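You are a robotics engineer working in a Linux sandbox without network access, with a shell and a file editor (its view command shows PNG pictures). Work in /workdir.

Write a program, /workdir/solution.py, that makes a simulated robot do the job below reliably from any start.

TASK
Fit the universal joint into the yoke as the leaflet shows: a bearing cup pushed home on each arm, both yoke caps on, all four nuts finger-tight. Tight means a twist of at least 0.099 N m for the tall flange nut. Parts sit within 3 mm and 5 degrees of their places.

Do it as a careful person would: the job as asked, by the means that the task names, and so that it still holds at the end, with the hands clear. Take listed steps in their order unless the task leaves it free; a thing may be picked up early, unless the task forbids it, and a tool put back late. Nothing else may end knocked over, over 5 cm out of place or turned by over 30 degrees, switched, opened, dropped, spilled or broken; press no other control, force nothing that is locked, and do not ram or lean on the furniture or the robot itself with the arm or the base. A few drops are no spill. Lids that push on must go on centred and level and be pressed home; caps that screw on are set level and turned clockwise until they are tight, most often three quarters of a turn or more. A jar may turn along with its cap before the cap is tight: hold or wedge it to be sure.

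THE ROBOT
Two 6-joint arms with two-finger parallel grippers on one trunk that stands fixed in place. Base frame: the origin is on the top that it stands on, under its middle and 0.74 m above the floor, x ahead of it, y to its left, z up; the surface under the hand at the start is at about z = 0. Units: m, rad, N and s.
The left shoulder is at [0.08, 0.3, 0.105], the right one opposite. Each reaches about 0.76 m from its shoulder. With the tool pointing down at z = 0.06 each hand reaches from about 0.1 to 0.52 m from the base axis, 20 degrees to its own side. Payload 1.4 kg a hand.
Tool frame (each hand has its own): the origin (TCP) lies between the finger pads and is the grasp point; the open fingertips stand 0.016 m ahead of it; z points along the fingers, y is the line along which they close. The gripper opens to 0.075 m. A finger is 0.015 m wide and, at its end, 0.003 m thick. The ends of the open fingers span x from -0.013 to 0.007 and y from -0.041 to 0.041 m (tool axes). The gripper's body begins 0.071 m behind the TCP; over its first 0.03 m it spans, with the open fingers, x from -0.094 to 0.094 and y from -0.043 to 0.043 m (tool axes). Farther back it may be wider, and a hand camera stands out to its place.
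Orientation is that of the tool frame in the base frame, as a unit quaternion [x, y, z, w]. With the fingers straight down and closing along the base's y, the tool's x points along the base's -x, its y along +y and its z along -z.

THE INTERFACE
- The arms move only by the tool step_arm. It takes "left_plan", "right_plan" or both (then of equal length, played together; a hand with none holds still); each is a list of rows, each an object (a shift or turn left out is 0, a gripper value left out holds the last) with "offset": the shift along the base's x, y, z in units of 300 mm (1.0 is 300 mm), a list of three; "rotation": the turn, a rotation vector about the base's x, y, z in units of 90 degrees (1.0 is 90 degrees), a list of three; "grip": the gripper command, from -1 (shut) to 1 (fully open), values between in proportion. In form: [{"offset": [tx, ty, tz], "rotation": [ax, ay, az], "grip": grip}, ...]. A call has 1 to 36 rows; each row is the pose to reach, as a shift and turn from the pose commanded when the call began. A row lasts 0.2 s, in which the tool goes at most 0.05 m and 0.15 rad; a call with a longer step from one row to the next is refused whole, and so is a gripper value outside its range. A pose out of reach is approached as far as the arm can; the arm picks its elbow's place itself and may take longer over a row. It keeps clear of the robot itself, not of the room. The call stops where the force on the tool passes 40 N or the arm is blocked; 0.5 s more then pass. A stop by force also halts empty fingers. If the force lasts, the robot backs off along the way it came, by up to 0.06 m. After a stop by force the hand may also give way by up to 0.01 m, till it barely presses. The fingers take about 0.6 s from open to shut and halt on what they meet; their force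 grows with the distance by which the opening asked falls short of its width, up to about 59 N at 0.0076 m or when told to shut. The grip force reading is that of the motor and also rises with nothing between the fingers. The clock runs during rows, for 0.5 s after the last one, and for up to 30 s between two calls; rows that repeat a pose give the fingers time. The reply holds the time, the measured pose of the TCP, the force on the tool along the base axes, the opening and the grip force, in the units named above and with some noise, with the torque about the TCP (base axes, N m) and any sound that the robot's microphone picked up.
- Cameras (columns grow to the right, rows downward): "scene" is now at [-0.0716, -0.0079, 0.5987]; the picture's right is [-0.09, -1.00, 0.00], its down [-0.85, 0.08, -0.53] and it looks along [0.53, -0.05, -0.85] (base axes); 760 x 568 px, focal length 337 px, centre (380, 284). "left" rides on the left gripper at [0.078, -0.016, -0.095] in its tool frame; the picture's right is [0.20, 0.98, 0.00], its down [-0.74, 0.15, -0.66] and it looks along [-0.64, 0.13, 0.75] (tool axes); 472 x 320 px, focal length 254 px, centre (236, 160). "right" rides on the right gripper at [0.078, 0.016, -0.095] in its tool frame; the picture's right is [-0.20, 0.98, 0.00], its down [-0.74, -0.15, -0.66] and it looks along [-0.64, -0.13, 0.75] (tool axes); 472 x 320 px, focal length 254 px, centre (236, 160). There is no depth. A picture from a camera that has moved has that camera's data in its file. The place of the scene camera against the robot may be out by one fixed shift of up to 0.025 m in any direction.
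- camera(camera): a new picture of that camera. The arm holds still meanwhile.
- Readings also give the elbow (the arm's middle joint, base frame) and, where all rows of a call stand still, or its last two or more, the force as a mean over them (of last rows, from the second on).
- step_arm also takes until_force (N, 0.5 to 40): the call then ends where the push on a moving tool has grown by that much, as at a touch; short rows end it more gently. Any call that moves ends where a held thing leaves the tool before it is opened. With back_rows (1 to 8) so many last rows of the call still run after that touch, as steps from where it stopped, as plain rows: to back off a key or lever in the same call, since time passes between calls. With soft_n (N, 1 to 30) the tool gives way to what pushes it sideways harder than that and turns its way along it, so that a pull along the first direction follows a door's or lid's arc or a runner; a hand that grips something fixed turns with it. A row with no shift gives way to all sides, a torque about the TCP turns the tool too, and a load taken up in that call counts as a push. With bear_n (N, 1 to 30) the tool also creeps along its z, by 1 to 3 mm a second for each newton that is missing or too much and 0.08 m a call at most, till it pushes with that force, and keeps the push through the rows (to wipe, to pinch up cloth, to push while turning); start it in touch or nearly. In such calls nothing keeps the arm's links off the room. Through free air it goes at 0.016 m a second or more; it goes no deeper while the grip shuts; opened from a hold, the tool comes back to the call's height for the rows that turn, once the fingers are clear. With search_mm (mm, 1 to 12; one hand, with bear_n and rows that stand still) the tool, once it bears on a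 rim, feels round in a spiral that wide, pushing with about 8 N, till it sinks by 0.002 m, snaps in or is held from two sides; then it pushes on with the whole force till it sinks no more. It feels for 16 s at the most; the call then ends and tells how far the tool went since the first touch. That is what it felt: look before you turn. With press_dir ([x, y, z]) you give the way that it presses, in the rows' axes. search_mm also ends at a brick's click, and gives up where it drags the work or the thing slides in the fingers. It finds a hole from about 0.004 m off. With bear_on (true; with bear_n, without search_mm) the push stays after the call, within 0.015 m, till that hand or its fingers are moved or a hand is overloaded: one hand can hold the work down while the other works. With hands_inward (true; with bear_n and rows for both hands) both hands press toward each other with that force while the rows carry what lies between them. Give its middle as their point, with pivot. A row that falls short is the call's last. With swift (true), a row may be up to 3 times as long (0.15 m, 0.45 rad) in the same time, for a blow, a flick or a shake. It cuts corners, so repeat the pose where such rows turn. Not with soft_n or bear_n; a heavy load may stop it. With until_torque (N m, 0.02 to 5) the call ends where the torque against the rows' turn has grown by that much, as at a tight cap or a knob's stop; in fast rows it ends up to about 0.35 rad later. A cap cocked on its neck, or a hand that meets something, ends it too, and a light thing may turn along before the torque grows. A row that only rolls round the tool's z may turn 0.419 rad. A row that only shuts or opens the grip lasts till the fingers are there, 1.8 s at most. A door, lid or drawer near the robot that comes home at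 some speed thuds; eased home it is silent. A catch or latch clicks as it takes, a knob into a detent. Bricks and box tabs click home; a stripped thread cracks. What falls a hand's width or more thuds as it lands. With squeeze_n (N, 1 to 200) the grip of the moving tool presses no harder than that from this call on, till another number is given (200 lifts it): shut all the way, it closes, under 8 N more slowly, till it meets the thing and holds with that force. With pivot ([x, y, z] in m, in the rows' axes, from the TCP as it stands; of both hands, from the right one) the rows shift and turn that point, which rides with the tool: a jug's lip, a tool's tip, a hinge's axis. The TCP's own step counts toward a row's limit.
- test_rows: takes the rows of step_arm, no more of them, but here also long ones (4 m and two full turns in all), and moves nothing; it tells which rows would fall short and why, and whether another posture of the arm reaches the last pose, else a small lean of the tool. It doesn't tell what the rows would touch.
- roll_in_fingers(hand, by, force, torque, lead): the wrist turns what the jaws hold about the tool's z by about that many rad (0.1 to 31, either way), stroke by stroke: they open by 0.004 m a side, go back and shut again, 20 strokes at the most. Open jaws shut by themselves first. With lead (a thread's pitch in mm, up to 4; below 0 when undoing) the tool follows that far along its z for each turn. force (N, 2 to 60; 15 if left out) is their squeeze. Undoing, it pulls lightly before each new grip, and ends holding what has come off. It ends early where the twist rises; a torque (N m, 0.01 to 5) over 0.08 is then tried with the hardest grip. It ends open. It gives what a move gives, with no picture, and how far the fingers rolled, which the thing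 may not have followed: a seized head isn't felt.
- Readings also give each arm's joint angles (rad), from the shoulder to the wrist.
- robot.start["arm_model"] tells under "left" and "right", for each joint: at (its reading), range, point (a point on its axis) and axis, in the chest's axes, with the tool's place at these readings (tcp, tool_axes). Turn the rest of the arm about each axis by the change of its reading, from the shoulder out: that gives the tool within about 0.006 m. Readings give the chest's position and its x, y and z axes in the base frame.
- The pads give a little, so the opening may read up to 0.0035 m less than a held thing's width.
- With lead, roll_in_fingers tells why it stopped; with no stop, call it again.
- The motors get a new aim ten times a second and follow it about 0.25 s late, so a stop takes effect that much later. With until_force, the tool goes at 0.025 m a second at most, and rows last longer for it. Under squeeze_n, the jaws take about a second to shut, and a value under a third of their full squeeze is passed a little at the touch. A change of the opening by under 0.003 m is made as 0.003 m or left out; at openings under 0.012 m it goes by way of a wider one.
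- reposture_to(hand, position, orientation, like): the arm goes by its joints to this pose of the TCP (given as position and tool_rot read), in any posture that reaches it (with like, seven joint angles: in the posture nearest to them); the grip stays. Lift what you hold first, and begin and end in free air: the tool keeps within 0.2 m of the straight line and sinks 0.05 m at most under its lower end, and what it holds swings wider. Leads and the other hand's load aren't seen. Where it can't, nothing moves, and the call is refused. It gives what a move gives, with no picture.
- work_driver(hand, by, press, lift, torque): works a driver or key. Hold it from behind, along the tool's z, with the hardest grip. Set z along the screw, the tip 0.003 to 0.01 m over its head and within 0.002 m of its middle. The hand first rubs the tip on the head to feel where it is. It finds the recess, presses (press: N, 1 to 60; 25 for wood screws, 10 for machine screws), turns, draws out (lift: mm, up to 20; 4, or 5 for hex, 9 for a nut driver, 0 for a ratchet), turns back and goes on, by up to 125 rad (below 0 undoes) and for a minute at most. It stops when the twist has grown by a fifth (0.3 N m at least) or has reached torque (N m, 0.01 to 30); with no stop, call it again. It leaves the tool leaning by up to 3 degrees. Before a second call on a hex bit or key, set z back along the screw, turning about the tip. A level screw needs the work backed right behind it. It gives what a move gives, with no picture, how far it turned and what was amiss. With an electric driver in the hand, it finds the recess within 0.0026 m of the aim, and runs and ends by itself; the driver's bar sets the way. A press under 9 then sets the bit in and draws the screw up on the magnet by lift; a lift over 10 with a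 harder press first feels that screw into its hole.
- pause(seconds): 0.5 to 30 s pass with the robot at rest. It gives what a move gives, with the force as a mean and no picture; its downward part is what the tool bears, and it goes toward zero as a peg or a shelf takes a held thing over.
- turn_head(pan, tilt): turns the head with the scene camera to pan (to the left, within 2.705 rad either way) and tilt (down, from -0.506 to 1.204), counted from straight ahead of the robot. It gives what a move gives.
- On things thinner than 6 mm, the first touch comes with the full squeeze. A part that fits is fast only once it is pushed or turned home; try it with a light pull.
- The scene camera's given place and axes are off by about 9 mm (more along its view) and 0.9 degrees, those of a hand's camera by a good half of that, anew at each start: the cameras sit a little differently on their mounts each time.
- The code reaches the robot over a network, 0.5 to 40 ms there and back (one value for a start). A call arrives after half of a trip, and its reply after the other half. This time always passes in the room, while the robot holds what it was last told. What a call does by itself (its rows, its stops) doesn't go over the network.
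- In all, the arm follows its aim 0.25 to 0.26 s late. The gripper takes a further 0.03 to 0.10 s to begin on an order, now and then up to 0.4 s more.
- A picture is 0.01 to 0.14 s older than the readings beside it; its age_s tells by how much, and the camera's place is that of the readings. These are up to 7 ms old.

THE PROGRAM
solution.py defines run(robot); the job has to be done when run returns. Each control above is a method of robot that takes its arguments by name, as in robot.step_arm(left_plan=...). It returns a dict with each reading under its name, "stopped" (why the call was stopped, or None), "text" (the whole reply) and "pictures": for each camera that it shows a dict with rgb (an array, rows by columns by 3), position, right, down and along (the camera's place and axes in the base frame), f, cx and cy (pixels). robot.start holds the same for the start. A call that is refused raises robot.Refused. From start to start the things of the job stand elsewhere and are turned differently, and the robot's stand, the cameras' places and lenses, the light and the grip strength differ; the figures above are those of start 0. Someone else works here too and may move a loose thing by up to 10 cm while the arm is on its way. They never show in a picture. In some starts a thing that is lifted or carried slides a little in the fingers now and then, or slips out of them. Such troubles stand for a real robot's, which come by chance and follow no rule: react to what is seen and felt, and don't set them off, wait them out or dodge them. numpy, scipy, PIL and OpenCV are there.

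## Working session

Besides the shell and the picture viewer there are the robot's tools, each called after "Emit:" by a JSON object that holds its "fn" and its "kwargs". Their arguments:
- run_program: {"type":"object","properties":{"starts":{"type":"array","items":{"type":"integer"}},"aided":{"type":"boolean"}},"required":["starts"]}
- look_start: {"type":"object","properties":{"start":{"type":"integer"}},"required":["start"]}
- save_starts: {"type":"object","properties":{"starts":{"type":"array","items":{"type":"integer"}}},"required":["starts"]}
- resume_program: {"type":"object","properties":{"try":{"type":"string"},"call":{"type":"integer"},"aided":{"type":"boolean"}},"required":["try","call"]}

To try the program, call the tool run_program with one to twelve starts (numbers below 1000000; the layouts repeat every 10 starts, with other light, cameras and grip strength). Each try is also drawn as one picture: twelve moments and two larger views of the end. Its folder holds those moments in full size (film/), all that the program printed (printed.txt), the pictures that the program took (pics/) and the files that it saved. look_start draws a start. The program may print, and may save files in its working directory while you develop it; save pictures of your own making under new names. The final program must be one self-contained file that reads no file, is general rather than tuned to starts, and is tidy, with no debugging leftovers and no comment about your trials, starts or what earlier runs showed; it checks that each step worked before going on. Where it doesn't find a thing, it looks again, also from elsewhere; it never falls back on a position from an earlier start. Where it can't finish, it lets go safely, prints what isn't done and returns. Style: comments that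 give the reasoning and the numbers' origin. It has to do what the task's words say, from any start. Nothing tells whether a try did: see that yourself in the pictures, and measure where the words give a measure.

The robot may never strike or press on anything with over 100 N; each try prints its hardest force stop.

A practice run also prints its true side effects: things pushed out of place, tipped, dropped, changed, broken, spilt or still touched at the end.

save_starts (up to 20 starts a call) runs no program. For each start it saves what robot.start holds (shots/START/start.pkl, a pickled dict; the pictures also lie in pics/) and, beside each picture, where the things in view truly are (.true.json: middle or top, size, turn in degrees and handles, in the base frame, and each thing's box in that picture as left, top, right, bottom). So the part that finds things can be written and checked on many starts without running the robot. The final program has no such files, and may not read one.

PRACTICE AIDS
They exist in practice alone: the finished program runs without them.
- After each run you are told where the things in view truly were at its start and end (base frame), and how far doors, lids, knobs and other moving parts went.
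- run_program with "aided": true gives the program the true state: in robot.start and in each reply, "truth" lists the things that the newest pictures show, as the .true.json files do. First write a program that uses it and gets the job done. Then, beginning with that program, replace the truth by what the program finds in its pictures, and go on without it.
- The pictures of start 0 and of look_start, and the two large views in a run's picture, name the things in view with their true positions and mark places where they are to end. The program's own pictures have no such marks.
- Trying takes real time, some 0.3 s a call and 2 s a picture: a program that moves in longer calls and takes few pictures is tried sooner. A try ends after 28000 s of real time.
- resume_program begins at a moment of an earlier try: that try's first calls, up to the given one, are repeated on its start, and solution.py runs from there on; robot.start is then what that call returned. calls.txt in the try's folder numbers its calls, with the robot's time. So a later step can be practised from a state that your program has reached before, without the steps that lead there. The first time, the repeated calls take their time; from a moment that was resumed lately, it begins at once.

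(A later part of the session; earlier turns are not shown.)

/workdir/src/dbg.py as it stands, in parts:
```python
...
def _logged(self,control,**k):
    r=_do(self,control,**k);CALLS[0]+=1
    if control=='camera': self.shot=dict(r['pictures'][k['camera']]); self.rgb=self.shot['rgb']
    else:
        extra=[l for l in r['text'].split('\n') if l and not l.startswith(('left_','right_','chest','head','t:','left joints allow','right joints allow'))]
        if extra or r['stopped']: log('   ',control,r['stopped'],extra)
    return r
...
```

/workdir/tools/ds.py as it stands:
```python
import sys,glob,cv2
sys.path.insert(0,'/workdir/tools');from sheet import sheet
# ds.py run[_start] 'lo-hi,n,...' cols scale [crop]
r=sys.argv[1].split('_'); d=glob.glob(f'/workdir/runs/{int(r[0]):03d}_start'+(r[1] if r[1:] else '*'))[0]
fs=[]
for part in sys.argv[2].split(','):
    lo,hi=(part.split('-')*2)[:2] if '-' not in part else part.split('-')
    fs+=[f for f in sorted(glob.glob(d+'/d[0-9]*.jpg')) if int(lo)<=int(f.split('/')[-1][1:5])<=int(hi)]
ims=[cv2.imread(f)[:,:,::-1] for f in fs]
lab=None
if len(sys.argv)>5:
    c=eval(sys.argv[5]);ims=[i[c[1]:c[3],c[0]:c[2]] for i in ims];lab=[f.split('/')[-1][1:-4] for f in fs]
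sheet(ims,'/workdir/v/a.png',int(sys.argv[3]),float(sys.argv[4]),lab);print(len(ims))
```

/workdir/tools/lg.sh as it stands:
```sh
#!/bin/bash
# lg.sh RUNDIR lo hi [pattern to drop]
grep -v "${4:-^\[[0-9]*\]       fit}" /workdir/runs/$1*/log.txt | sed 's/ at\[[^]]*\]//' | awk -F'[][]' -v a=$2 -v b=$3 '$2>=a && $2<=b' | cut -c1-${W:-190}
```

```bash
cd /workdir && sed -i "s/'left joints allow','right joints allow'/'left joints allow','right joints allow','stops so far'/" src/dbg.py && sed -i 's/| sed/| grep -v "step_arm None ..stops so far[^,]*,[^,]*$" | sed/' tools/lg.sh && python3 tools/ds.py 33_14 '1283,1287,1292,1296' 2 0.9; tools/lg.sh 033_start19 393 600 | grep -v "glide\|open_to" | cut -c1-170
```

```text
4
[393]       through 0.30 score 0.44 along 0.59
[393]    measure -> [273.0 -199.0 75.3 0.2 -0.1 -0.5] (0.2s) off seat[0.1 0.0 -0.2] truth [1 -0 1] y0.0 t0
[393] > achieve the second cap t=704.7 real=674
[393] > pick t=704.7 real=674
[393] > visit [175.9 152.7 8.0] t=704.7 real=674
[394]    travel ->  (0.1s) right miss[1.1 -0.3 1.2 0.3 -0.6 -0.2] q=[59 41 70 58 -22 64] w=75.0 g=0.0 F=[-0.4, -1.6, 0.4] M=[-0.02, -0.05, 0.01]
[395] > take_in  [175.9 152.7 8.0] t=709.8 real=678
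[395]    identify  [180.3 155.8 8.0] -> cap[178.6 154.5 9.5 0.0 0.0 134.7] truth [1 0 1] y135.0 t0 (3.2s) 
[395] < take_in 
[395]    find cap [272.9 -166.1 -0.0] -> cap[178.6 154.5 9.5 0.0 0.0 134.7] truth [1 0 1] y135.0 t0 (3.8s) 
[395]    pick cap[178.6 154.5 9.5 0.0 0.0 134.7] truth [1 0 1] y135.0 t0 -> Choice(0.5 right w=0.016 short=None grasp[-24.4 0.0 14.9 0.0 140.0 0.0]) (0.1s) 
[397]    travel ->  (0.1s) right miss[-1.1 -0.1 -0.6 -0.4 0.0 -0.4] q=[64 39 70 56 -37 -65] w=30.4 g=0.2 F=[4.6, 7.6, 0.6] M=[-0.07, -0.01, 0.01]
[398] > confirm  cap[178.6 154.5 9.5 0.0 0.0 134.7] truth [1 0 1] y135.0 t0 t=721.2 real=688
[398]    identify  [178.6 154.5 9.5] -> cap[177.3 156.4 9.5 0.0 0.0 134.9] truth [3 -1 1] y135.0 t0 (3.4s) 
[398]       locate merit 1.75
[398]    relocate -> [177.3 156.4 4.1 1.0 0.1 134.9] (0.1s) truth [3 -1 6] y135.0 t0
[400]       locate merit 1.74
[400]    relocate -> [178.9 155.4 3.6 0.7 0.1 134.8] (0.2s) truth [1 -0 6] y135.0 t0
[402]       locate merit 1.04
[402]    relocate -> [191.7 141.4 8.2 0.0 -0.1 133.9] (0.2s) truth [-12 14 2] y135.0 t0
[404]       locate merit 1.19
[404]    relocate -> [187.8 146.2 5.6 0.1 0.1 134.3] (0.3s) truth [-8 9 4] y135.0 t0
[406]       locate merit 1.33
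[406]    relocate -> [185.4 146.7 6.7 -0.1 0.3 134.4] (0.2s) truth [-6 8 3] y135.0 t0
[408]       locate merit 1.14
[408]    relocate -> [185.3 146.8 4.9 0.0 -0.0 134.7] (0.2s) truth [-5 8 5] y135.0 t0
[410]       locate merit 1.09
[410]    relocate -> [192.6 137.6 8.4 -0.0 -0.0 134.3] (0.2s) truth [-13 17 2] y135.0 t0
[413] > put t=739.1 real=705
[414]    watch ->  (0.6s) UNTIED held[6.0 0.2 -10.6 0.3 -0.1 0.4] off seat[-81.8 269.4 -37.1] truth [-13 16 1] y133.0 t0
[414]    put -> Choice(1.0 right w=None short=0.006  place[0.0 0.0 0.0 0.0 0.0 0.0]) (0.0s) 
[414] > insert Choice(1.0 right w=None short=0.006  place[0.0 0.0 0.0 0.0 0.0 0.0]) t=739.1 real=706
[415]    travel ->  (0.7s) right miss[-1.1 1.8 2.2 -0.2 0.5 0.7] q=[53 -15 120 48 30 44] w=15.3 g=51.4 F=[-1.7, -3.9, -3.4] M=[0.07, 0.04, 0.05]
[415] > line_up Choice(1.0 right w=None short=0.006  place[0.0 0.0 0.0 0.0 0.0 0.0]) [0.0 0.0 0.7] [-3.1 0.2 16.5 0.7 -140.1 -0.1] t=745.7 real=711
[416]    watch ->  (0.6s) held[6.9 0.2 -4.9 0.2 10.8 0.2] off seat[0.6 3.1 40.6] truth [19 -0 1] y1.0 t1
[416] > put t=745.7 real=712
[417]    watch ->  (0.6s) held[3.5 0.0 -0.1 0.2 9.9 0.2] off seat[6.2 3.1 39.0] truth [14 -0 2] y1.0 t1
[417]    put -> Choice(0.3 right w=None short=0.0  place[0.0 0.0 0.0 0.0 0.0 0.0]) (0.0s) 
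[417] > insert Choice(0.3 right w=None short=0.0  place[0.0 0.0 0.0 0.0 0.0 0.0]) t=745.7 real=714
[418]    travel ->  (0.1s) right miss[-0.3 -0.5 -1.2 -0.2 0.4 0.0] q=[60 -20 128 42 41 48] w=15.3 g=50.9 F=[1.6, 1.3, 0.8] M=[-0.03, 0.1, 0.04]
[418] > line_up Choice(0.3 right w=None short=0.0  place[0.0 0.0 0.0 0.0 0.0 0.0]) [0.0 0.0 0.7] [-5.6 0.0 27.1 0.4 -130.1 -0.1] t=748.4 real=715
[419]    watch ->  (0.6s) held[5.0 0.1 4.4 0.3 20.5 0.6] off seat[2.2 -0.7 38.0] truth [11 -0 8] y0.0 t10
[419] > put t=748.4 real=716
[420]    watch ->  (0.3s) held[5.2 0.1 4.1 0.2 20.6 0.6] off seat[1.9 -0.7 38.0] truth [11 -0 9] y0.0 t10
[420]    put -> Choice(0.3 right w=None short=0.0  place[0.0 0.0 0.0 0.0 0.0 0.0]) (0.0s) 
[420] > insert Choice(0.3 right w=None short=0.0  place[0.0 0.0 0.0 0.0 0.0 0.0]) t=748.4 real=718
[421]    travel ->  (0.2s) right miss[0.2 0.8 0.4 0.1 -0.1 0.0] q=[68 -24 136 34 54 49] w=15.3 g=50.9 F=[0.6, 0.0, 0.7] M=[-0.02, 0.05, 0.05]
[421] > line_up Choice(0.3 right w=None short=0.0  place[0.0 0.0 0.0 0.0 0.0 0.0]) [0.0 0.0 0.7] [-4.0 0.1 31.2 0.7 -119.4 -0.0] t=750.7 real=719
[422]    watch ->  (0.6s) held[5.7 0.1 4.1 0.2 21.6 0.3] off seat[0.6 0.9 43.1] truth [9 0 11] y0.0 t21
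[424]    watch ->  (0.3s) held[5.7 0.1 4.2 0.3 21.6 0.2] off seat[0.9 -1.7 39.3] truth [9 -0 11] y0.0 t22
[426]    watch ->  (0.6s) held[5.7 0.1 4.1 0.3 21.6 0.3] off seat[-0.4 0.2 38.7] truth [9 -0 12] y-1.0 t23
[428]    watch ->  (0.3s) held[5.7 0.1 4.3 0.2 21.7 0.3] off seat[-0.0 0.7 36.2] truth [9 -1 11] y-1.0 t22
[430]    watch ->  (0.3s) held[5.7 0.1 4.1 0.2 21.6 0.3] off seat[0.2 -0.2 35.6] truth [9 -1 12] y-1.0 t22
[430] > work_in Choice(0.3 right w=None short=0.0  place[0.0 0.0 0.0 0.0 0.0 0.0]) [0.0 0.0 0.7] t=757.2 real=728
[431]    press ->  (0.0s) 0.0N miss[-0.1 1.2 -0.9 -0.2 0.1 -0.1] w=15.3 g=51.7 F=[-1.3, 1.9, -0.8] M=[-0.01, 0.0, -0.03]
[432]    watch ->  (0.3s) held[5.6 0.1 4.3 0.3 21.8 0.1] off seat[-0.3 1.0 28.7] truth [9 0 11] y-1.0 t22
[433]    press ->  (0.0s) 0.0N miss[0.7 0.8 1.5 0.2 -0.2 -0.3] w=15.3 g=51.1 F=[-0.2, 3.7, 0.4] M=[-0.05, 0.0, -0.04]
[434]    watch ->  (0.6s) held[5.5 0.1 4.4 0.3 21.7 0.2] off seat[1.7 0.8 24.4] truth [8 -1 11] y-1.0 t22
[435]    press ->  (0.0s) 0.0N miss[3.5 0.6 4.0 0.5 -1.4 -0.6] w=15.3 g=51.0 F=[0.5, 0.1, 0.1] M=[0.02, -0.04, -0.01]
[436]    watch ->  (0.6s) held[5.6 0.1 4.3 0.3 21.6 0.3] off seat[3.9 0.2 19.3] truth [8 -0 11] y-1.0 t24
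[437]    press ->  (0.0s) 2.0N miss[2.0 -0.8 1.4 -0.0 -0.9 -0.7] w=15.3 g=50.8 F=[1.7, 1.6, 0.4] M=[-0.01, -0.07, -0.01]
[438]    watch ->  (0.6s) held[5.5 0.1 4.1 0.3 21.3 0.4] off seat[3.0 -1.7 20.9] truth [9 -0 12] y-1.0 t23
[439]    press ->  (0.0s) 4.0N miss[1.3 -2.3 0.6 -0.6 -1.0 -0.7] w=15.3 g=51.7 F=[6.5, 1.9, 1.9] M=[-0.03, 0.02, 0.04]
[440]    watch ->  (0.6s) held[5.7 -0.2 4.0 0.4 21.6 0.2] off seat[2.1 -3.4 22.3] truth [9 -1 11] y-1.0 t23
[440] < work_in 0.0223
[441] > line_up Choice(0.3 right w=None short=0.0  place[0.0 0.0 0.0 0.0 0.0 0.0]) [-0.0 1.0 0.7] [-4.0 0.1 31.2 0.7 -119.4 -0.0] t=785.8 real=751
[442]    watch ->  (0.6s) held[5.7 0.1 4.1 0.2 21.6 0.3] off seat[-1.2 1.0 40.4] truth [9 -0 11] y0.0 t22
[444]    watch ->  (0.7s) held[5.8 0.1 4.0 0.3 21.7 0.2] off seat[-1.8 2.0 40.3] truth [9 -0 11] y0.0 t22
[446]    watch ->  (0.6s) held[5.9 0.1 3.9 0.3 21.6 0.2] off seat[0.1 0.3 37.4] truth [9 1 12] y0.0 t22
[448]    watch ->  (0.7s) held[5.8 0.1 3.9 0.2 21.6 0.1] off seat[0.1 1.4 34.8] truth [9 -0 12] y0.0 t22
[448] > work_in Choice(0.3 right w=None short=0.0  place[0.0 0.0 0.0 0.0 0.0 0.0]) [-0.0 1.0 0.7] t=791.2 real=760
[449]    press ->  (0.0s) 0.0N miss[0.1 -0.5 -0.1 -0.3 -0.5 -0.5] w=15.3 g=51.1 F=[-0.2, 0.6, -3.3] M=[0.01, 0.0, 0.0]
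[450]    watch ->  (0.6s) held[5.6 0.1 4.1 0.3 21.6 0.2] off seat[-0.0 1.1 29.7] truth [9 -0 12] y-1.0 t23
[451]    press ->  (0.0s) 0.0N miss[1.0 -0.4 1.2 -0.0 -0.9 -0.8] w=15.3 g=50.9 F=[0.3, 0.6, -2.4] M=[0.04, -0.02, -0.04]
[452]    watch ->  (0.6s) held[5.7 0.0 4.1 0.3 21.6 0.2] off seat[0.8 0.5 25.5] truth [9 -0 12] y-1.0 t23
[453]    press ->  (0.0s) 0.0N miss[2.5 -0.8 2.8 0.2 -1.4 -1.0] w=15.3 g=51.3 F=[-0.3, -0.7, -1.4] M=[0.06, -0.06, -0.07]
[454]    watch ->  (0.6s) held[5.7 0.1 4.1 0.4 21.6 0.3] off seat[3.3 -0.4 20.1] truth [9 -1 11] y-2.0 t24
[455]    press ->  (0.0s) 2.0N miss[1.2 -1.8 1.0 0.0 -1.3 -0.8] w=15.3 g=50.2 F=[2.3, 3.3, 1.3] M=[-0.09, 0.04, 0.02]
[456]    watch ->  (0.6s) held[5.8 0.1 3.9 0.5 21.5 0.4] off seat[2.2 -2.0 21.9] truth [9 -1 12] y-1.0 t23
[457]    press ->  (0.0s) 4.0N miss[1.3 -3.7 0.1 -0.7 -0.8 -1.0] w=15.3 g=50.9 F=[1.6, 0.2, 0.6] M=[-0.03, 0.01, -0.02]
[458]    watch ->  (0.6s) held[6.0 -0.2 3.9 0.3 21.8 -0.1] off seat[1.9 -3.5 22.3] truth [9 1 11] y-1.0 t23
[458] < work_in 0.0223
[459] > line_up Choice(0.3 right w=None short=0.0  place[0.0 0.0 0.0 0.0 0.0 0.0]) [-1.0 0.0 0.7] [-4.0 0.1 31.2 0.7 -119.4 -0.0] t=820.6 real=785
[460]    watch ->  (0.7s) held[5.9 0.2 3.9 0.3 21.6 0.3] off seat[-0.8 0.9 42.5] truth [9 0 11] y-1.0 t22
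[462]    watch ->  (0.6s) held[5.7 0.1 4.1 0.2 21.6 0.2] off seat[-0.6 0.4 40.7] truth [9 -0 12] y-1.0 t22
[464]    watch ->  (0.6s) held[5.7 0.1 4.2 0.3 21.7 0.2] off seat[-0.9 -0.9 37.9] truth [8 -0 12] y-1.0 t22
[466]    watch ->  (0.6s) held[5.7 0.1 4.1 0.3 21.6 0.3] off seat[-2.5 0.8 34.8] truth [10 0 12] y0.0 t22
[468]    watch ->  (0.6s) held[5.7 0.1 4.3 0.2 21.7 0.3] off seat[-0.6 0.5 36.0] truth [9 -1 12] y0.0 t22
[468] > work_in Choice(0.3 right w=None short=0.0  place[0.0 0.0 0.0 0.0 0.0 0.0]) [-1.0 0.0 0.7] t=827.8 real=795
[469]    press ->  (0.0s) 0.0N miss[0.5 -0.0 0.7 0.5 -0.1 0.0] w=15.3 g=51.0 F=[-0.2, 0.9, -0.6] M=[0.02, 0.05, 0.0]
[470]    watch ->  (0.6s) held[5.7 0.1 4.1 0.2 21.4 0.2] off seat[-0.3 -0.7 29.8] truth [9 -0 12] y-1.0 t22
[471]    press ->  (0.0s) 0.0N miss[1.6 -1.2 1.6 0.6 -0.5 0.0] w=15.3 g=50.8 F=[0.0, 2.6, 0.2] M=[-0.03, 0.01, -0.06]
[472]    watch ->  (0.6s) held[3.2 0.0 2.6 0.4 11.6 0.1] off seat[0.5 -0.6 28.8] truth [9 -0 9] y-1.0 t22
[473]    press ->  (0.0s) 2.0N miss[1.4 -2.1 0.1 0.2 -0.2 -0.3] w=15.3 g=51.4 F=[2.4, 2.2, 0.7] M=[-0.07, 0.05, 0.08]
[474]    watch ->  (0.3s) held[3.7 -0.2 2.0 0.1 11.5 -0.0] off seat[-0.0 -3.7 29.0] truth [11 -0 7] y-1.0 t12
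[475]    press ->  (0.0s) 4.0N miss[0.6 -3.1 -1.0 -0.1 -0.2 -0.5] w=15.3 g=50.9 F=[2.9, 0.5, -1.3] M=[0.04, -0.07, -0.02]
[476]    watch ->  (0.3s) held[3.5 -0.2 2.2 0.1 11.5 -0.0] off seat[0.8 -3.3 27.5] truth [10 -1 7] y-1.0 t12
[477]    press ->  (0.0s) 4.0N miss[2.0 -3.4 -0.6 -0.3 -0.2 -0.7] w=15.3 g=50.8 F=[3.2, 4.0, 0.8] M=[-0.05, -0.04, -0.03]
[478]    watch ->  (0.3s) held[3.6 -0.1 2.2 0.2 11.4 0.1] off seat[0.7 -3.8 27.0] truth [11 -0 7] y-1.0 t12
[478] < work_in 0.0270
[479] > line_up Choice(0.3 right w=None short=0.0  place[0.0 0.0 0.0 0.0 0.0 0.0]) [-0.0 -1.0 0.7] [-4.0 0.1 31.2 0.7 -119.4 -0.0] t=856.0 real=820
[480]    watch ->  (0.6s) held[5.1 0.0 5.4 0.1 21.7 0.1] off seat[0.4 0.7 39.5] truth [10 -1 10] y-1.0 t12
[482]    watch ->  (0.6s) held[5.3 0.1 4.8 0.2 21.7 0.2] off seat[-2.2 -0.7 38.0] truth [8 -0 12] y0.0 t21
[484]    watch ->  (0.3s) held[5.5 0.1 4.7 0.3 21.7 0.2] off seat[-0.1 -1.0 38.1] truth [8 -0 11] y-1.0 t22
[486]    watch ->  (0.3s) held[5.6 0.1 4.6 0.2 21.8 0.2] off seat[-0.6 -1.1 35.0] truth [9 0 12] y0.0 t23
[486] > work_in Choice(0.3 right w=None short=0.0  place[0.0 0.0 0.0 0.0 0.0 0.0]) [-0.0 -1.0 0.7] t=861.3 real=827
[487]    press ->  (0.0s) 0.0N miss[1.8 -1.0 1.5 0.3 -0.5 -0.3] w=15.3 g=50.5 F=[-0.1, 2.4, 0.8] M=[0.05, 0.03, -0.01]
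[488]    watch ->  (0.6s) held[5.3 0.1 4.7 0.0 21.8 0.2] off seat[1.4 -1.1 31.0] truth [9 0 12] y-1.0 t23
[489]    press ->  (0.0s) 0.0N miss[1.9 -1.2 0.7 0.2 -0.4 -0.3] w=15.3 g=51.1 F=[-0.8, 1.5, -0.4] M=[0.02, 0.06, 0.02]
[490]    watch ->  (0.6s) held[5.6 0.1 4.4 0.3 21.7 0.3] off seat[1.4 -2.3 26.0] truth [9 -1 11] y-1.0 t22
[491]    press ->  (0.0s) 0.0N miss[2.3 -1.7 2.7 0.3 -0.8 -0.8] w=15.3 g=50.9 F=[-0.1, 2.6, -0.5] M=[-0.03, 0.01, -0.03]
[492]    watch ->  (0.6s) held[6.0 -0.3 3.6 0.3 21.4 -0.1] off seat[2.2 -3.5 20.7] truth [10 -0 12] y-1.0 t23
[493]    press ->  (0.0s) 2.0N miss[1.3 -3.1 0.9 -0.3 -0.4 -0.6] w=15.3 g=50.8 F=[1.7, 2.9, -0.6] M=[-0.05, -0.04, -0.04]
[494]    watch ->  (0.3s) held[5.8 0.2 3.8 0.2 21.5 0.2] off seat[2.3 -3.9 21.5] truth [9 -1 12] y-1.0 t22
[495]    press ->  (0.0s) 4.0N miss[1.6 -3.5 -0.3 -0.5 -0.4 -0.8] w=15.3 g=51.2 F=[6.0, -1.2, -2.1] M=[0.03, 0.02, 0.01]
[496]    watch ->  (0.6s) held[5.8 -0.0 4.0 0.3 21.7 0.3] off seat[2.4 -5.7 21.2] truth [9 -0 11] y-2.0 t23
[496] < work_in 0.0212
[497] > line_up Choice(0.3 right w=None short=0.0  place[0.0 0.0 0.0 0.0 0.0 0.0]) [1.0 -0.0 0.7] [-4.0 0.1 31.2 0.7 -119.4 -0.0] t=889.9 real=853
[498]    watch ->  (0.6s) held[5.8 0.0 4.1 0.2 21.6 0.2] off seat[1.2 -1.4 43.6] truth [9 -1 12] y-1.0 t23
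[500]    watch ->  (0.3s) held[5.7 0.1 4.2 0.3 21.7 0.2] off seat[0.0 -0.7 38.9] truth [9 -0 12] y-1.0 t22
[502]    watch ->  (0.6s) held[5.8 0.1 4.1 0.4 21.7 0.4] off seat[1.4 0.8 38.6] truth [9 0 12] y0.0 t22
[504]    watch ->  (0.6s) held[5.9 0.1 4.0 0.3 21.7 0.2] off seat[0.4 -0.2 34.7] truth [10 -1 12] y0.0 t22
[504] > work_in Choice(0.3 right w=None short=0.0  place[0.0 0.0 0.0 0.0 0.0 0.0]) [1.0 -0.0 0.7] t=894.9 real=861
[505]    press ->  (0.0s) 0.0N miss[0.0 -1.0 0.9 -0.3 -0.3 -0.1] w=15.3 g=51.5 F=[0.1, 1.1, -1.3] M=[-0.01, 0.06, -0.01]
[506]    watch ->  (0.6s) held[2.5 -0.0 0.8 0.3 10.8 0.1] off seat[-0.7 -0.5 34.8] truth [11 -1 7] y0.0 t23
[507]    press ->  (0.0s) 2.0N miss[-2.0 -2.8 -1.4 -0.9 0.6 0.1] w=15.3 g=50.8 F=[1.0, 2.8, -0.2] M=[0.01, 0.02, -0.05]
[508]    watch ->  (0.6s) held[2.5 0.2 9.6 0.5 21.0 0.4] off seat[5.1 -2.9 27.0] truth [5 -0 10] y0.0 t11
[509]    press ->  (0.0s) 2.0N miss[2.6 -1.8 3.1 -0.3 -1.2 -0.7] w=15.3 g=50.8 F=[1.6, 2.5, 3.1] M=[-0.09, 0.0, 0.04]
[510]    watch ->  (0.6s) held[-2.7 0.1 7.2 0.6 10.9 0.4] off seat[5.1 -2.1 36.9] truth [2 0 6] y0.0 t23
[511]    press ->  (0.0s) 4.0N miss[-4.5 -4.3 -4.2 -1.5 1.7 0.2] w=15.3 g=50.6 F=[1.2, 2.4, -1.2] M=[0.03, 0.0, 0.0]
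[512]    watch ->  (0.6s) held[-5.6 -0.1 11.5 0.1 9.9 0.1] off seat[0.4 -5.7 29.7] truth [-2 -0 6] y0.0 t9
[513]    press ->  (0.0s) 4.0N miss[-2.2 -4.4 -0.6 -1.2 -0.0 -0.1] w=15.3 g=50.7 F=[-1.2, 0.6, 6.4] M=[-0.01, 0.0, 0.0]
[514]    watch ->  (0.3s) held[-5.3 -0.0 11.0 0.1 10.0 0.1] off seat[-1.8 -3.8 29.9] truth [-1 -0 6] y0.0 t11
[514] < work_in 0.0299
[515] PRINT Working on the second cap: the second cap does not go in.
[515] > put t=923.8 real=889
[516]    watch ->  (0.3s) held[-5.2 0.1 10.8 -0.0 10.1 0.1] off seat[-0.7 -1.0 42.9] truth [-1 0 6] y-1.0 t11
[516]    put -> Choice(1.3 right w=None short=0.0  place[0.0 0.0 0.0 0.0 0.0 0.0]) (0.0s) 
[516] > insert Choice(1.3 right w=None short=0.0  place[0.0 0.0 0.0 0.0 0.0 0.0]) t=923.8 real=890
[517]    travel ->  (0.2s) right miss[-0.6 -0.8 -0.6 -0.0 -0.0 -0.1] q=[64 -21 128 46 44 53] w=15.3 g=50.9 F=[0.8, -2.7, -2.0] M=[0.06, 0.07, 0.01]
[517] > line_up Choice(1.3 right w=None short=0.0  place[0.0 0.0 0.0 0.0 0.0 0.0]) [0.0 0.0 0.7] [-14.3 0.1 37.9 0.1 -129.9 0.1] t=925.7 real=892
[518]    watch ->  (0.3s) held[-5.1 0.1 10.7 0.0 10.1 0.1] off seat[-0.7 -0.9 42.4] truth [-0 -0 5] y-1.0 t11
[520]    watch ->  (0.3s) held[-5.0 0.0 10.6 0.3 10.1 0.2] off seat[0.2 0.5 42.0] truth [-1 -1 5] y0.0 t11
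[522]    watch ->  (0.3s) held[-5.0 -0.0 10.5 0.3 10.1 0.2] off seat[0.4 -0.0 37.2] truth [-0 0 5] y0.0 t10
[524]    watch ->  (0.3s) held[-5.0 0.1 10.5 0.1 10.1 0.2] off seat[0.1 -0.4 35.0] truth [-1 -1 5] y0.0 t10
[524] > work_in Choice(1.3 right w=None short=0.0  place[0.0 0.0 0.0 0.0 0.0 0.0]) [0.0 0.0 0.7] t=930.0 real=898
[525]    press ->  (0.0s) 0.0N miss[0.8 1.1 1.1 0.1 -0.4 -0.1] w=15.3 g=50.7 F=[-0.5, 0.9, 3.2] M=[-0.03, 0.11, 0.04]
[526]    watch ->  (0.3s) held[-5.0 0.0 10.5 0.2 10.1 0.2] off seat[1.0 0.4 30.9] truth [-1 -0 6] y-1.0 t11
[527]    press ->  (0.0s) 0.0N miss[4.4 0.8 5.8 0.6 -1.7 -0.4] w=15.3 g=51.2 F=[-4.1, 1.7, 7.3] M=[0.0, 0.12, 0.0]
[528]    watch ->  (0.3s) held[-5.0 0.1 10.5 0.2 10.1 0.1] off seat[5.0 1.7 32.2] truth [-1 -1 5] y-1.0 t12
[529]    press ->  (0.0s) 2.0N miss[0.2 0.0 -0.6 0.2 0.0 -0.1] w=15.3 g=51.3 F=[0.6, 1.9, 0.8] M=[0.0, -0.06, 0.01]
[530]    watch ->  (0.3s) held[-5.0 -0.0 10.6 0.2 10.1 0.2] off seat[0.5 -0.8 30.6] truth [-0 -0 5] y-1.0 t10
[531]    press ->  (0.0s) 2.0N miss[-1.5 -0.3 -2.0 0.1 0.5 0.4] w=15.3 g=50.5 F=[-0.4, 0.0, -3.2] M=[0.01, -0.05, 0.0]
[532]    watch ->  (0.3s) held[-4.9 0.0 10.5 0.3 10.0 0.1] off seat[-1.7 -0.3 27.7] truth [-0 -1 6] y0.0 t10
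[533]    press ->  (0.0s) 2.0N miss[-1.1 -0.7 -1.9 -0.2 0.2 0.1] w=15.3 g=50.9 F=[0.9, 2.3, -0.6] M=[-0.06, 0.04, -0.01]
[534]    watch ->  (0.3s) held[-5.0 0.1 10.5 0.0 10.1 0.2] off seat[-1.1 -0.2 25.6] truth [-1 -1 6] y0.0 t10
[535]    press ->  (0.0s) 2.0N miss[-0.4 -0.4 -1.7 0.2 0.4 0.3] w=15.3 g=50.5 F=[0.3, 3.3, -1.0] M=[-0.09, -0.01, -0.01]
[536]    watch ->  (0.3s) held[-4.9 0.0 10.5 0.2 10.1 0.2] off seat[-0.8 -0.3 23.3] truth [-1 -1 5] y0.0 t10
[537]    press ->  (0.0s) 2.0N miss[-0.7 -0.1 -1.5 -0.0 0.1 0.0] w=15.3 g=51.2 F=[0.4, -1.4, -1.7] M=[0.06, -0.06, -0.06]
[538]    watch ->  (0.3s) held[-4.9 -0.0 10.5 0.3 10.1 0.3] off seat[-0.5 -0.3 21.6] truth [-0 0 5] y0.0 t10
[539]    press ->  (0.0s) 2.0N miss[-0.4 -0.5 -0.9 -0.2 0.1 0.0] w=15.3 g=51.4 F=[-0.2, 2.2, 2.9] M=[-0.04, 0.08, 0.02]
[540]    watch ->  (0.3s) held[-5.0 0.0 10.5 0.2 10.1 0.2] off seat[-0.4 -0.1 20.5] truth [-1 0 5] y0.0 t10
[540] < work_in 0.0205
[541] > line_up Choice(1.3 right w=None short=0.0  place[0.0 0.0 0.0 0.0 0.0 0.0]) [-0.0 1.0 0.7] [-14.3 0.1 37.9 0.1 -129.9 0.1] t=972.6 real=943
[542]    watch ->  (0.3s) held[-4.9 0.1 10.4 0.1 10.1 0.2] off seat[-0.2 0.4 41.4] truth [-1 -0 5] y0.0 t10
[544]    watch ->  (0.3s) held[-4.9 0.1 10.4 0.2 10.1 0.2] off seat[0.0 0.8 39.6] truth [-0 0 5] y0.0 t10
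[546]    watch ->  (0.3s) held[-4.9 0.0 10.4 0.3 10.1 0.2] off seat[0.4 1.0 38.3] truth [-0 -0 5] y0.0 t10
[548]    watch ->  (0.3s) held[-4.9 -0.0 10.5 0.3 10.1 0.2] off seat[-0.1 0.4 36.4] truth [-1 -0 5] y0.0 t10
[548] > work_in Choice(1.3 right w=None short=0.0  place[0.0 0.0 0.0 0.0 0.0 0.0]) [-0.0 1.0 0.7] t=976.9 real=949
[549]    press ->  (0.0s) 0.0N miss[-0.5 0.2 1.2 0.4 -0.1 -0.1] w=15.3 g=51.1 F=[0.5, 2.6, 1.2] M=[-0.04, 0.05, 0.0]
[550]    watch ->  (0.3s) held[-4.9 0.0 10.5 0.2 10.1 0.2] off seat[-0.5 1.4 30.1] truth [-1 -0 5] y0.0 t10
[551]    press ->  (0.0s) 0.0N miss[-0.7 -0.5 -0.1 -0.0 0.3 0.0] w=15.3 g=50.7 F=[1.2, 2.2, 0.8] M=[-0.11, 0.06, 0.04]
[552]    watch ->  (0.3s) held[-4.9 0.1 10.5 0.1 10.1 0.1] off seat[-0.8 0.3 24.1] truth [-1 -0 5] y0.0 t10
[553]    press ->  (0.0s) 0.0N miss[0.4 -1.3 3.3 -0.0 -0.5 -0.1] w=15.3 g=51.6 F=[-6.1, 1.8, 8.6] M=[-0.06, 0.15, -0.04]
[554]    watch ->  (0.3s) held[-4.8 0.1 10.4 0.2 10.6 0.1] off seat[0.1 0.8 18.1] truth [-1 -1 4] y0.0 t9
[555]    press ->  (0.0s) 2.0N miss[0.1 -0.3 -0.0 0.6 -0.0 -0.2] w=15.3 g=50.9 F=[1.2, 3.4, 0.8] M=[-0.03, 0.12, -0.05]
[556]    watch ->  (0.3s) held[-4.7 -0.1 10.3 0.4 10.6 0.2] off seat[0.0 0.5 17.1] truth [-1 -1 4] y-1.0 t8
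[557]    press ->  (0.0s) 4.0N miss[-0.6 0.1 -0.6 0.1 0.0 -0.3] w=15.3 g=51.1 F=[0.7, 2.6, 5.0] M=[-0.03, 0.18, 0.04]
[558]    watch ->  (0.3s) held[-4.7 0.1 10.4 0.1 10.8 0.1] off seat[0.2 0.6 16.7] truth [-1 -1 4] y-1.0 t8
[558] < work_in 0.0167
[559] > line_up Choice(1.3 right w=None short=0.0  place[0.0 0.0 0.0 0.0 0.0 0.0]) [-1.0 0.0 0.7] [-14.3 0.1 37.9 0.1 -129.9 0.1] t=1004.4 real=982
[560]    watch ->  (0.3s) held[-4.6 -0.0 10.3 0.4 10.8 0.2] off seat[-1.0 1.1 41.8] truth [-0 -0 4] y-1.0 t8
[562]    watch ->  (0.3s) held[-4.6 -0.1 10.3 0.4 10.7 0.3] off seat[-1.4 -0.2 39.8] truth [-1 0 4] y-1.0 t8
[564]    watch ->  (0.3s) held[-4.6 0.1 10.3 0.2 10.8 0.1] off seat[-0.9 0.0 38.0] truth [-1 -0 5] y0.0 t8
[566]    watch ->  (0.3s) held[-4.6 0.0 10.3 0.2 10.7 0.1] off seat[-1.3 -0.5 35.5] truth [-1 -0 4] y0.0 t8
[566] > work_in Choice(1.3 right w=None short=0.0  place[0.0 0.0 0.0 0.0 0.0 0.0]) [-1.0 0.0 0.7] t=1008.8 real=989
[567]    press ->  (0.0s) 0.0N miss[1.4 -0.1 -0.8 -0.3 -0.2 0.3] w=15.3 g=51.2 F=[0.0, 1.8, 0.0] M=[-0.07, 0.05, -0.03]
[568]    watch ->  (0.3s) held[-4.6 0.1 10.4 0.2 10.7 -0.0] off seat[-0.1 1.2 28.5] truth [-1 -0 4] y0.0 t8
[569]    press ->  (0.0s) 0.0N miss[0.7 0.6 -0.2 -0.2 -0.1 0.1] w=15.3 g=51.1 F=[-0.3, 1.3, -1.0] M=[0.01, 0.07, 0.04]
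[570]    watch ->  (0.3s) held[-4.7 0.1 10.5 0.1 10.7 0.0] off seat[-0.0 0.4 22.4] truth [-1 -0 4] y0.0 t8
[571]    press ->  (0.0s) 0.0N miss[2.0 0.5 2.6 -0.2 -0.7 0.0] w=15.3 g=50.9 F=[-1.8, 0.1, 6.0] M=[-0.02, 0.23, 0.02]
[572]    watch ->  (0.3s) held[-4.6 0.1 10.5 -0.0 11.0 0.0] off seat[0.8 0.8 14.2] truth [-1 -1 3] y0.0 t6
[573]    press ->  (0.0s) 2.0N miss[1.0 1.6 -0.3 0.0 -0.4 0.0] w=15.3 g=50.9 F=[2.2, 1.9, 1.5] M=[-0.07, 0.25, 0.02]
[574]    watch ->  (0.3s) held[-4.4 -0.0 10.3 0.3 10.9 0.1] off seat[0.4 0.6 13.4] truth [-0 -1 3] y-1.0 t6
[575]    press ->  (0.0s) 4.0N miss[1.8 -0.5 -0.7 -0.1 -0.6 -0.2] w=15.3 g=51.1 F=[1.5, 3.3, 2.0] M=[-0.1, 0.07, -0.05]
[576]    watch ->  (0.3s) held[-4.5 0.1 10.4 0.1 11.2 0.1] off seat[0.7 0.6 13.2] truth [-1 -1 2] y0.0 t5
[576] < work_in 0.0132
[577] > line_up Choice(1.3 right w=None short=0.0  place[0.0 0.0 0.0 0.0 0.0 0.0]) [-0.0 -1.0 0.7] [-14.3 0.1 37.9 0.1 -129.9 0.1] t=1036.4 real=1017
[578]    watch ->  (0.3s) held[-4.5 0.0 10.4 0.1 11.2 0.0] off seat[-0.1 0.6 41.0] truth [-1 -1 2] y-1.0 t5
[580]    watch ->  (0.3s) held[-4.5 0.0 10.4 0.2 11.2 -0.0] off seat[0.1 -1.1 41.9] truth [-1 0 3] y-1.0 t5
[582]    watch ->  (0.3s) held[-4.5 0.1 10.4 0.1 11.2 -0.0] off seat[-0.5 -2.4 37.2] truth [-1 -1 2] y-1.0 t5
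[584]    watch ->  (0.3s) held[-4.4 0.0 10.3 0.2 11.1 0.1] off seat[-0.8 -1.9 35.9] truth [-1 -0 3] y-1.0 t5
[586]    watch ->  (0.3s) held[-4.4 -0.1 10.3 0.3 11.1 0.2] off seat[0.9 -0.8 35.5] truth [-1 -0 3] y-1.0 t5
[588]    watch ->  (0.3s) held[-4.4 -0.0 10.3 0.2 11.2 0.1] off seat[0.7 -1.2 35.7] truth [-1 0 3] y0.0 t5
[588] > work_in Choice(1.3 right w=None short=0.0  place[0.0 0.0 0.0 0.0 0.0 0.0]) [-0.0 -1.0 0.7] t=1043.7 real=1028
[589]    press ->  (0.0s) 0.0N miss[0.2 1.0 0.2 -0.1 -0.1 0.3] w=15.3 g=51.3 F=[0.6, 2.6, 0.2] M=[-0.03, 0.04, -0.01]
[590]    watch ->  (0.3s) held[-4.5 0.0 10.4 0.2 11.2 0.1] off seat[0.2 -0.1 29.5] truth [-1 0 2] y0.0 t5
[591]    press ->  (0.0s) 0.0N miss[0.0 0.3 0.4 0.0 0.0 0.3] w=15.3 g=51.0 F=[-0.1, 2.1, 0.8] M=[-0.08, 0.03, 0.0]
[592]    watch ->  (0.3s) held[-4.5 0.0 10.5 0.2 11.2 0.0] off seat[0.3 -0.3 24.0] truth [-1 -1 3] y0.0 t5
[593]    press ->  (0.0s) 0.0N miss[0.7 0.7 0.7 0.2 0.1 0.0] w=15.3 g=51.3 F=[-0.4, 4.1, 0.5] M=[-0.02, 0.03, 0.0]
[594]    watch ->  (0.3s) held[-4.5 0.1 10.5 -0.0 11.1 0.0] off seat[0.8 0.1 14.3] truth [-1 -0 3] y-1.0 t5
[595]    press ->  (0.0s) 0.0N miss[1.0 1.3 1.3 0.5 -0.1 0.3] w=15.3 g=50.3 F=[-0.5, 1.3, 0.4] M=[-0.08, 0.04, 0.05]
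[596]    watch ->  (0.3s) held[-3.8 0.0 10.6 -0.0 11.9 0.0] off seat[0.7 -0.1 -0.5] truth [-1 0 3] y0.0 t3
[596] < work_in -0.0005
[597]    press ->  (0.0s) 1.0N miss[-0.4 0.4 -0.0 -0.1 0.0 0.2] w=15.3 g=51.2 F=[-0.5, -0.1, 0.0] M=[-0.02, 0.08, 0.02]
[599] > finish t=1068.3 real=1055
[599] > check t=1068.3 real=1055
[599] > visit [273.0 -133.1 87.5] cap[273.3 -132.6 75.0 0.6 0.7 0.4] truth [-0 -0 1] y0.0 t0 [0.0 0.0 1000.0] t=1068.3 real=1055
```

View /workdir/v/a.png

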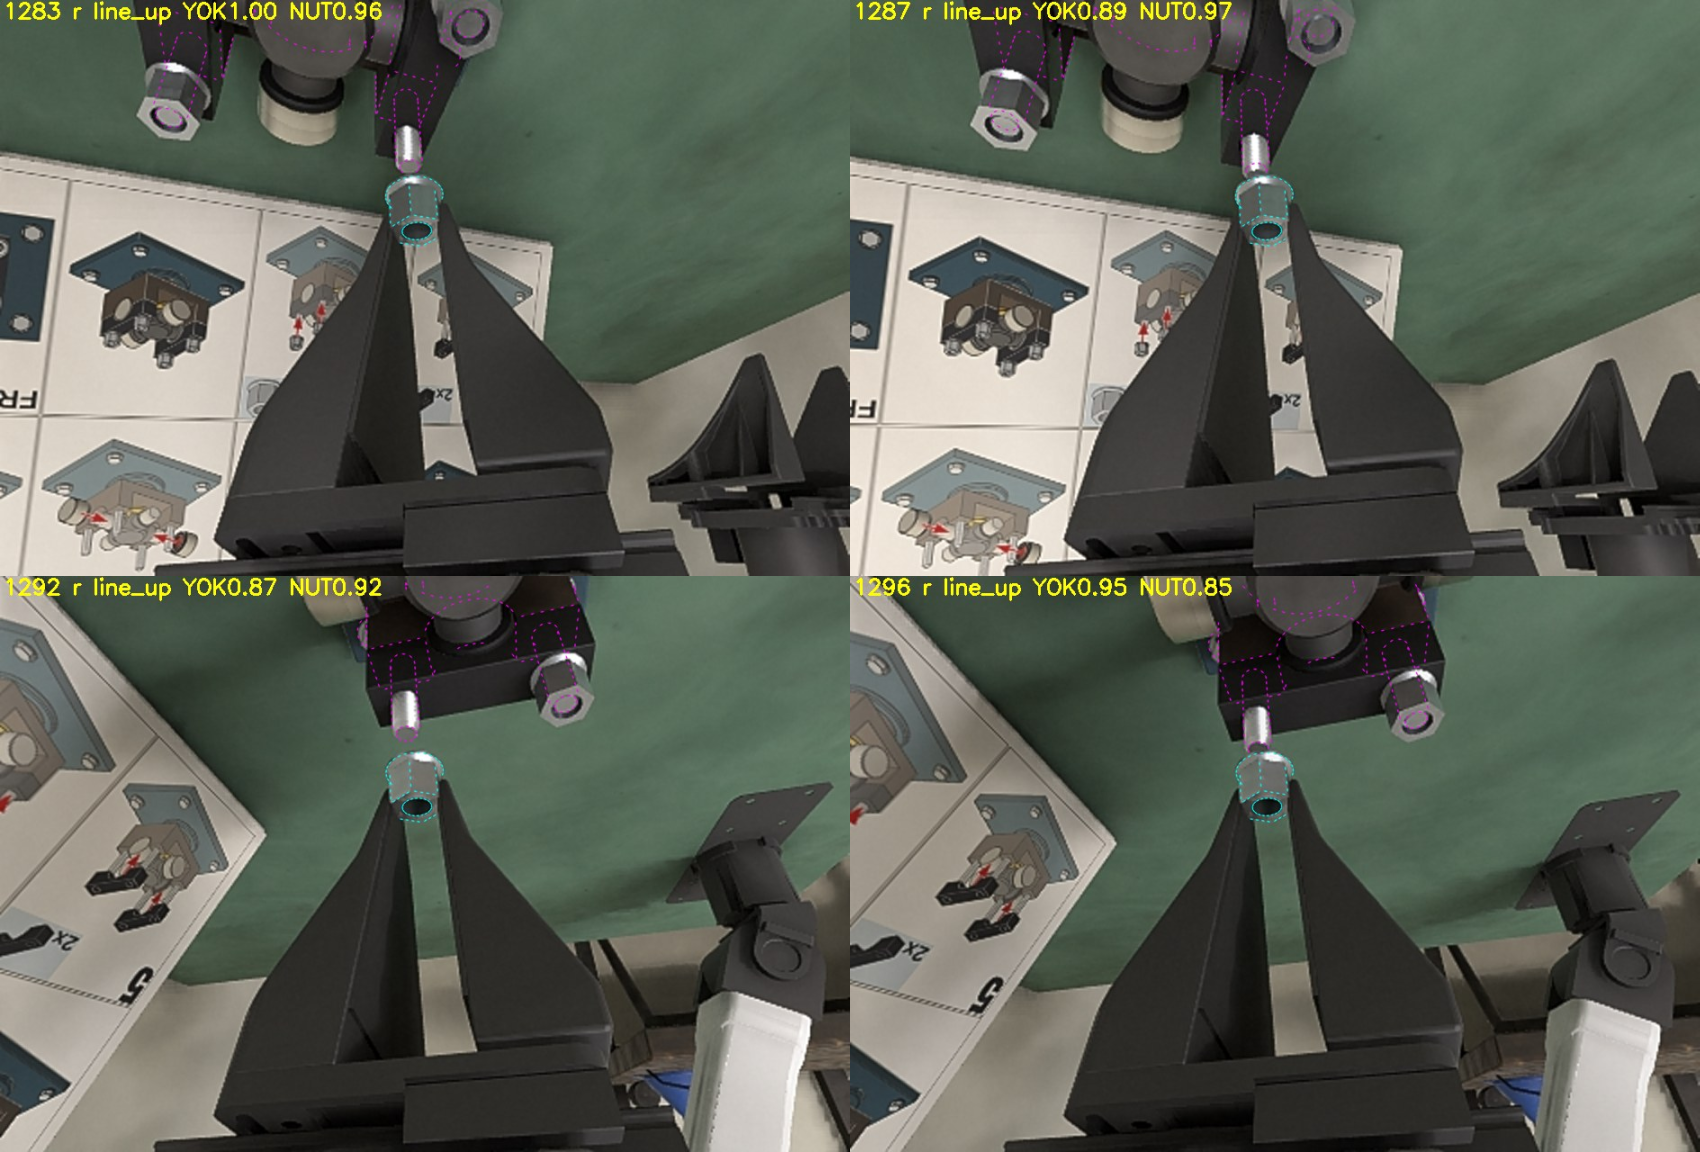

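```bash
cd /workdir && python3 tools/ds.py 33_19 '398-416,422' 3 0.66; tools/lg.sh 033_start19 397 416 xxx
```

```text
10
[397]    travel ->  (0.1s) right miss[-1.1 -0.1 -0.6 -0.4 0.0 -0.4] q=[64 39 70 56 -37 -65] w=30.4 g=0.2 F=[4.6, 7.6, 0.6] M=[-0.07, -0.01, 0.01]
[398]       fit YOKE 0.00 n0 [0.0 0.0 0.0 0.0 0.0 0.0]
[398] > confirm  cap[178.6 154.5 9.5 0.0 0.0 134.7] truth [1 0 1] y135.0 t0 t=721.2 real=688
[398]    identify  [178.6 154.5 9.5] -> cap[177.3 156.4 9.5 0.0 0.0 134.9] truth [3 -1 1] y135.0 t0 (3.4s) 
[398]       fit CAP 0.95 n144 [-1.3 1.9 -5.4 0.2 0.8 0.2]
[398]       locate merit 1.75
[398]    relocate -> [177.3 156.4 4.1 1.0 0.1 134.9] (0.1s) truth [3 -1 6] y135.0 t0
[399]    glide ->  (0.0s) miss[-0.4 0.7 2.0 0.2 -0.4 0.2] w=30.4 g=0.0 F=[0.0, 1.2, 2.0] M=[-0.06, -0.03, -0.03]
[400]       fit YOKE 0.00 n0 [0.0 0.0 0.0 0.0 0.0 0.0]
[400]       fit CAP 0.95 n144 [1.6 -1.0 -5.9 0.1 0.6 -0.1]
[400]       locate merit 1.74
[400]    relocate -> [178.9 155.4 3.6 0.7 0.1 134.8] (0.2s) truth [1 -0 6] y135.0 t0
[401]    glide ->  (0.0s) miss[0.1 0.4 0.8 0.1 0.0 -0.1] w=30.4 g=0.0 F=[-1.2, -0.5, 1.0] M=[-0.05, 0.01, -0.01]
[402]       fit YOKE 0.00 n0 [0.0 0.0 0.0 0.0 0.0 0.0]
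[402]       fit CAP 0.56 n144 [12.8 -14.0 -1.3 0.0 -0.0 -0.9]
[402]       locate merit 1.04
[402]    relocate -> [191.7 141.4 8.2 0.0 -0.1 133.9] (0.2s) truth [-12 14 2] y135.0 t0
[403]    glide ->  (0.0s) miss[-0.5 -0.1 -2.8 -0.3 0.4 -0.0] w=30.4 g=0.0 F=[2.3, 3.6, -0.1] M=[-0.01, -0.01, -0.03]
[404]       fit YOKE 0.00 n0 [0.0 0.0 0.0 0.0 0.0 0.0]
[404]       fit CAP 0.62 n144 [-3.9 4.8 -3.9 -0.1 0.1 0.4]
[404]       locate merit 1.19
[404]    relocate -> [187.8 146.2 5.6 0.1 0.1 134.3] (0.3s) truth [-8 9 4] y135.0 t0
[405]    glide ->  (0.0s) miss[0.7 -2.0 1.1 0.1 0.0 -0.0] w=30.4 g=0.1 F=[-1.7, -4.0, -0.2] M=[-0.02, 0.01, -0.01]
[406]       fit YOKE 0.00 n0 [0.0 0.0 0.0 0.0 0.0 0.0]
[406]       fit CAP 0.74 n144 [-2.3 0.6 -2.8 -0.3 0.0 0.1]
[406]       locate merit 1.33
[406]    relocate -> [185.4 146.7 6.7 -0.1 0.3 134.4] (0.2s) truth [-6 8 3] y135.0 t0
[407]    glide ->  (0.0s) miss[0.6 1.6 1.6 0.5 -0.3 0.4] w=30.4 g=0.2 F=[-3.0, -4.4, 0.0] M=[0.05, 0.0, 0.02]
[408]       fit YOKE 0.00 n0 [0.0 0.0 0.0 0.0 0.0 0.0]
[408]       fit CAP 0.56 n144 [-0.1 0.1 -4.6 0.0 0.0 0.3]
[408]       locate merit 1.14
[408]    relocate -> [185.3 146.8 4.9 0.0 -0.0 134.7] (0.2s) truth [-5 8 5] y135.0 t0
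[409]    glide ->  (0.0s) miss[-0.9 -0.5 -0.2 -0.1 -0.0 0.0] w=30.4 g=0.1 F=[1.4, 1.6, 2.2] M=[-0.05, 0.03, 0.0]
[410]       fit YOKE 0.00 n0 [0.0 0.0 0.0 0.0 0.0 0.0]
[410]       fit CAP 0.59 n144 [7.3 -9.2 -1.1 -0.0 -0.0 -0.5]
[410]       locate merit 1.09
[410]    relocate -> [192.6 137.6 8.4 -0.0 -0.0 134.3] (0.2s) truth [-13 17 2] y135.0 t0
[411]    open_to 0 ->  (0.0s) w=15.4 g=30.8 F=[0.9, 2.3, 0.6] M=[-0.09, -0.03, 0.0]
[412]    open_to 0 ->  (0.0s) w=15.3 g=50.9 F=[2.3, 2.1, 1.4] M=[-0.09, 0.0, 0.0]
[413]    glide ->  (0.0s) miss[-1.3 -2.0 -4.5 -0.3 0.1 0.0] w=15.3 g=50.9 F=[0.5, 0.4, -2.4] M=[0.02, -0.01, 0.03]
[413] > put t=739.1 real=705
[414]       fit YOKE 0.00 n0 [0.0 0.0 0.0 0.0 0.0 0.0]
[414]       fit CAP 0.42 n82 [-0.6 0.3 -0.4 -0.0 0.1 -0.5]
[414]       fit CAP 0.45 n79 [-0.2 -0.1 -1.2 0.5 0.2 -0.6]
[414]       fit CAP 0.39 n80 [-0.2 0.1 -0.4 0.3 0.0 -0.5]
[414]       fit CAP 0.36 n82 [-0.7 0.4 -0.1 0.1 -0.2 -0.7]
[414]       fit CAP 0.50 n81 [-0.4 0.1 -0.8 -0.1 -0.0 -0.7]
[414]    watch ->  (0.6s) UNTIED held[6.0 0.2 -10.6 0.3 -0.1 0.4] off seat[-81.8 269.4 -37.1] truth [-13 16 1] y133.0 t0
[414]    put -> Choice(1.0 right w=None short=0.006  place[0.0 0.0 0.0 0.0 0.0 0.0]) (0.0s) 
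[414] > insert Choice(1.0 right w=None short=0.006  place[0.0 0.0 0.0 0.0 0.0 0.0]) t=739.1 real=706
[415]    travel ->  (0.7s) right miss[-1.1 1.8 2.2 -0.2 0.5 0.7] q=[53 -15 120 48 30 44] w=15.3 g=51.4 F=[-1.7, -3.9, -3.4] M=[0.07, 0.04, 0.05]
[415] > line_up Choice(1.0 right w=None short=0.006  place[0.0 0.0 0.0 0.0 0.0 0.0]) [0.0 0.0 0.7] [-3.1 0.2 16.5 0.7 -140.1 -0.1] t=745.7 real=711
[416]       fit YOKE 0.94 n147 [0.8 -1.0 -0.6 0.2 0.1 -0.5]
[416]       fit YOKE 0.94 n147 [0.8 -1.0 -0.6 0.2 0.1 -0.5]
[416]       fit CAP 0.56 n83 [0.9 0.3 0.2 0.0 0.5 -0.6]
[416]       fit CAP 0.62 n87 [0.5 0.1 -0.3 -0.3 0.3 -0.2]
[416]       fit CAP 0.68 n88 [0.4 0.2 -0.5 -0.1 0.9 -0.3]
[416]       fit CAP 0.54 n91 [0.8 0.3 -0.7 -0.2 0.2 -0.7]
[416]       fit CAP 0.48 n86 [0.5 0.3 -0.3 -0.0 1.5 -0.4]
[416]    watch ->  (0.6s) held[6.9 0.2 -4.9 0.2 10.8 0.2] off seat[0.6 3.1 40.6] truth [19 -0 1] y1.0 t1
[416] > put t=745.7 real=712
```

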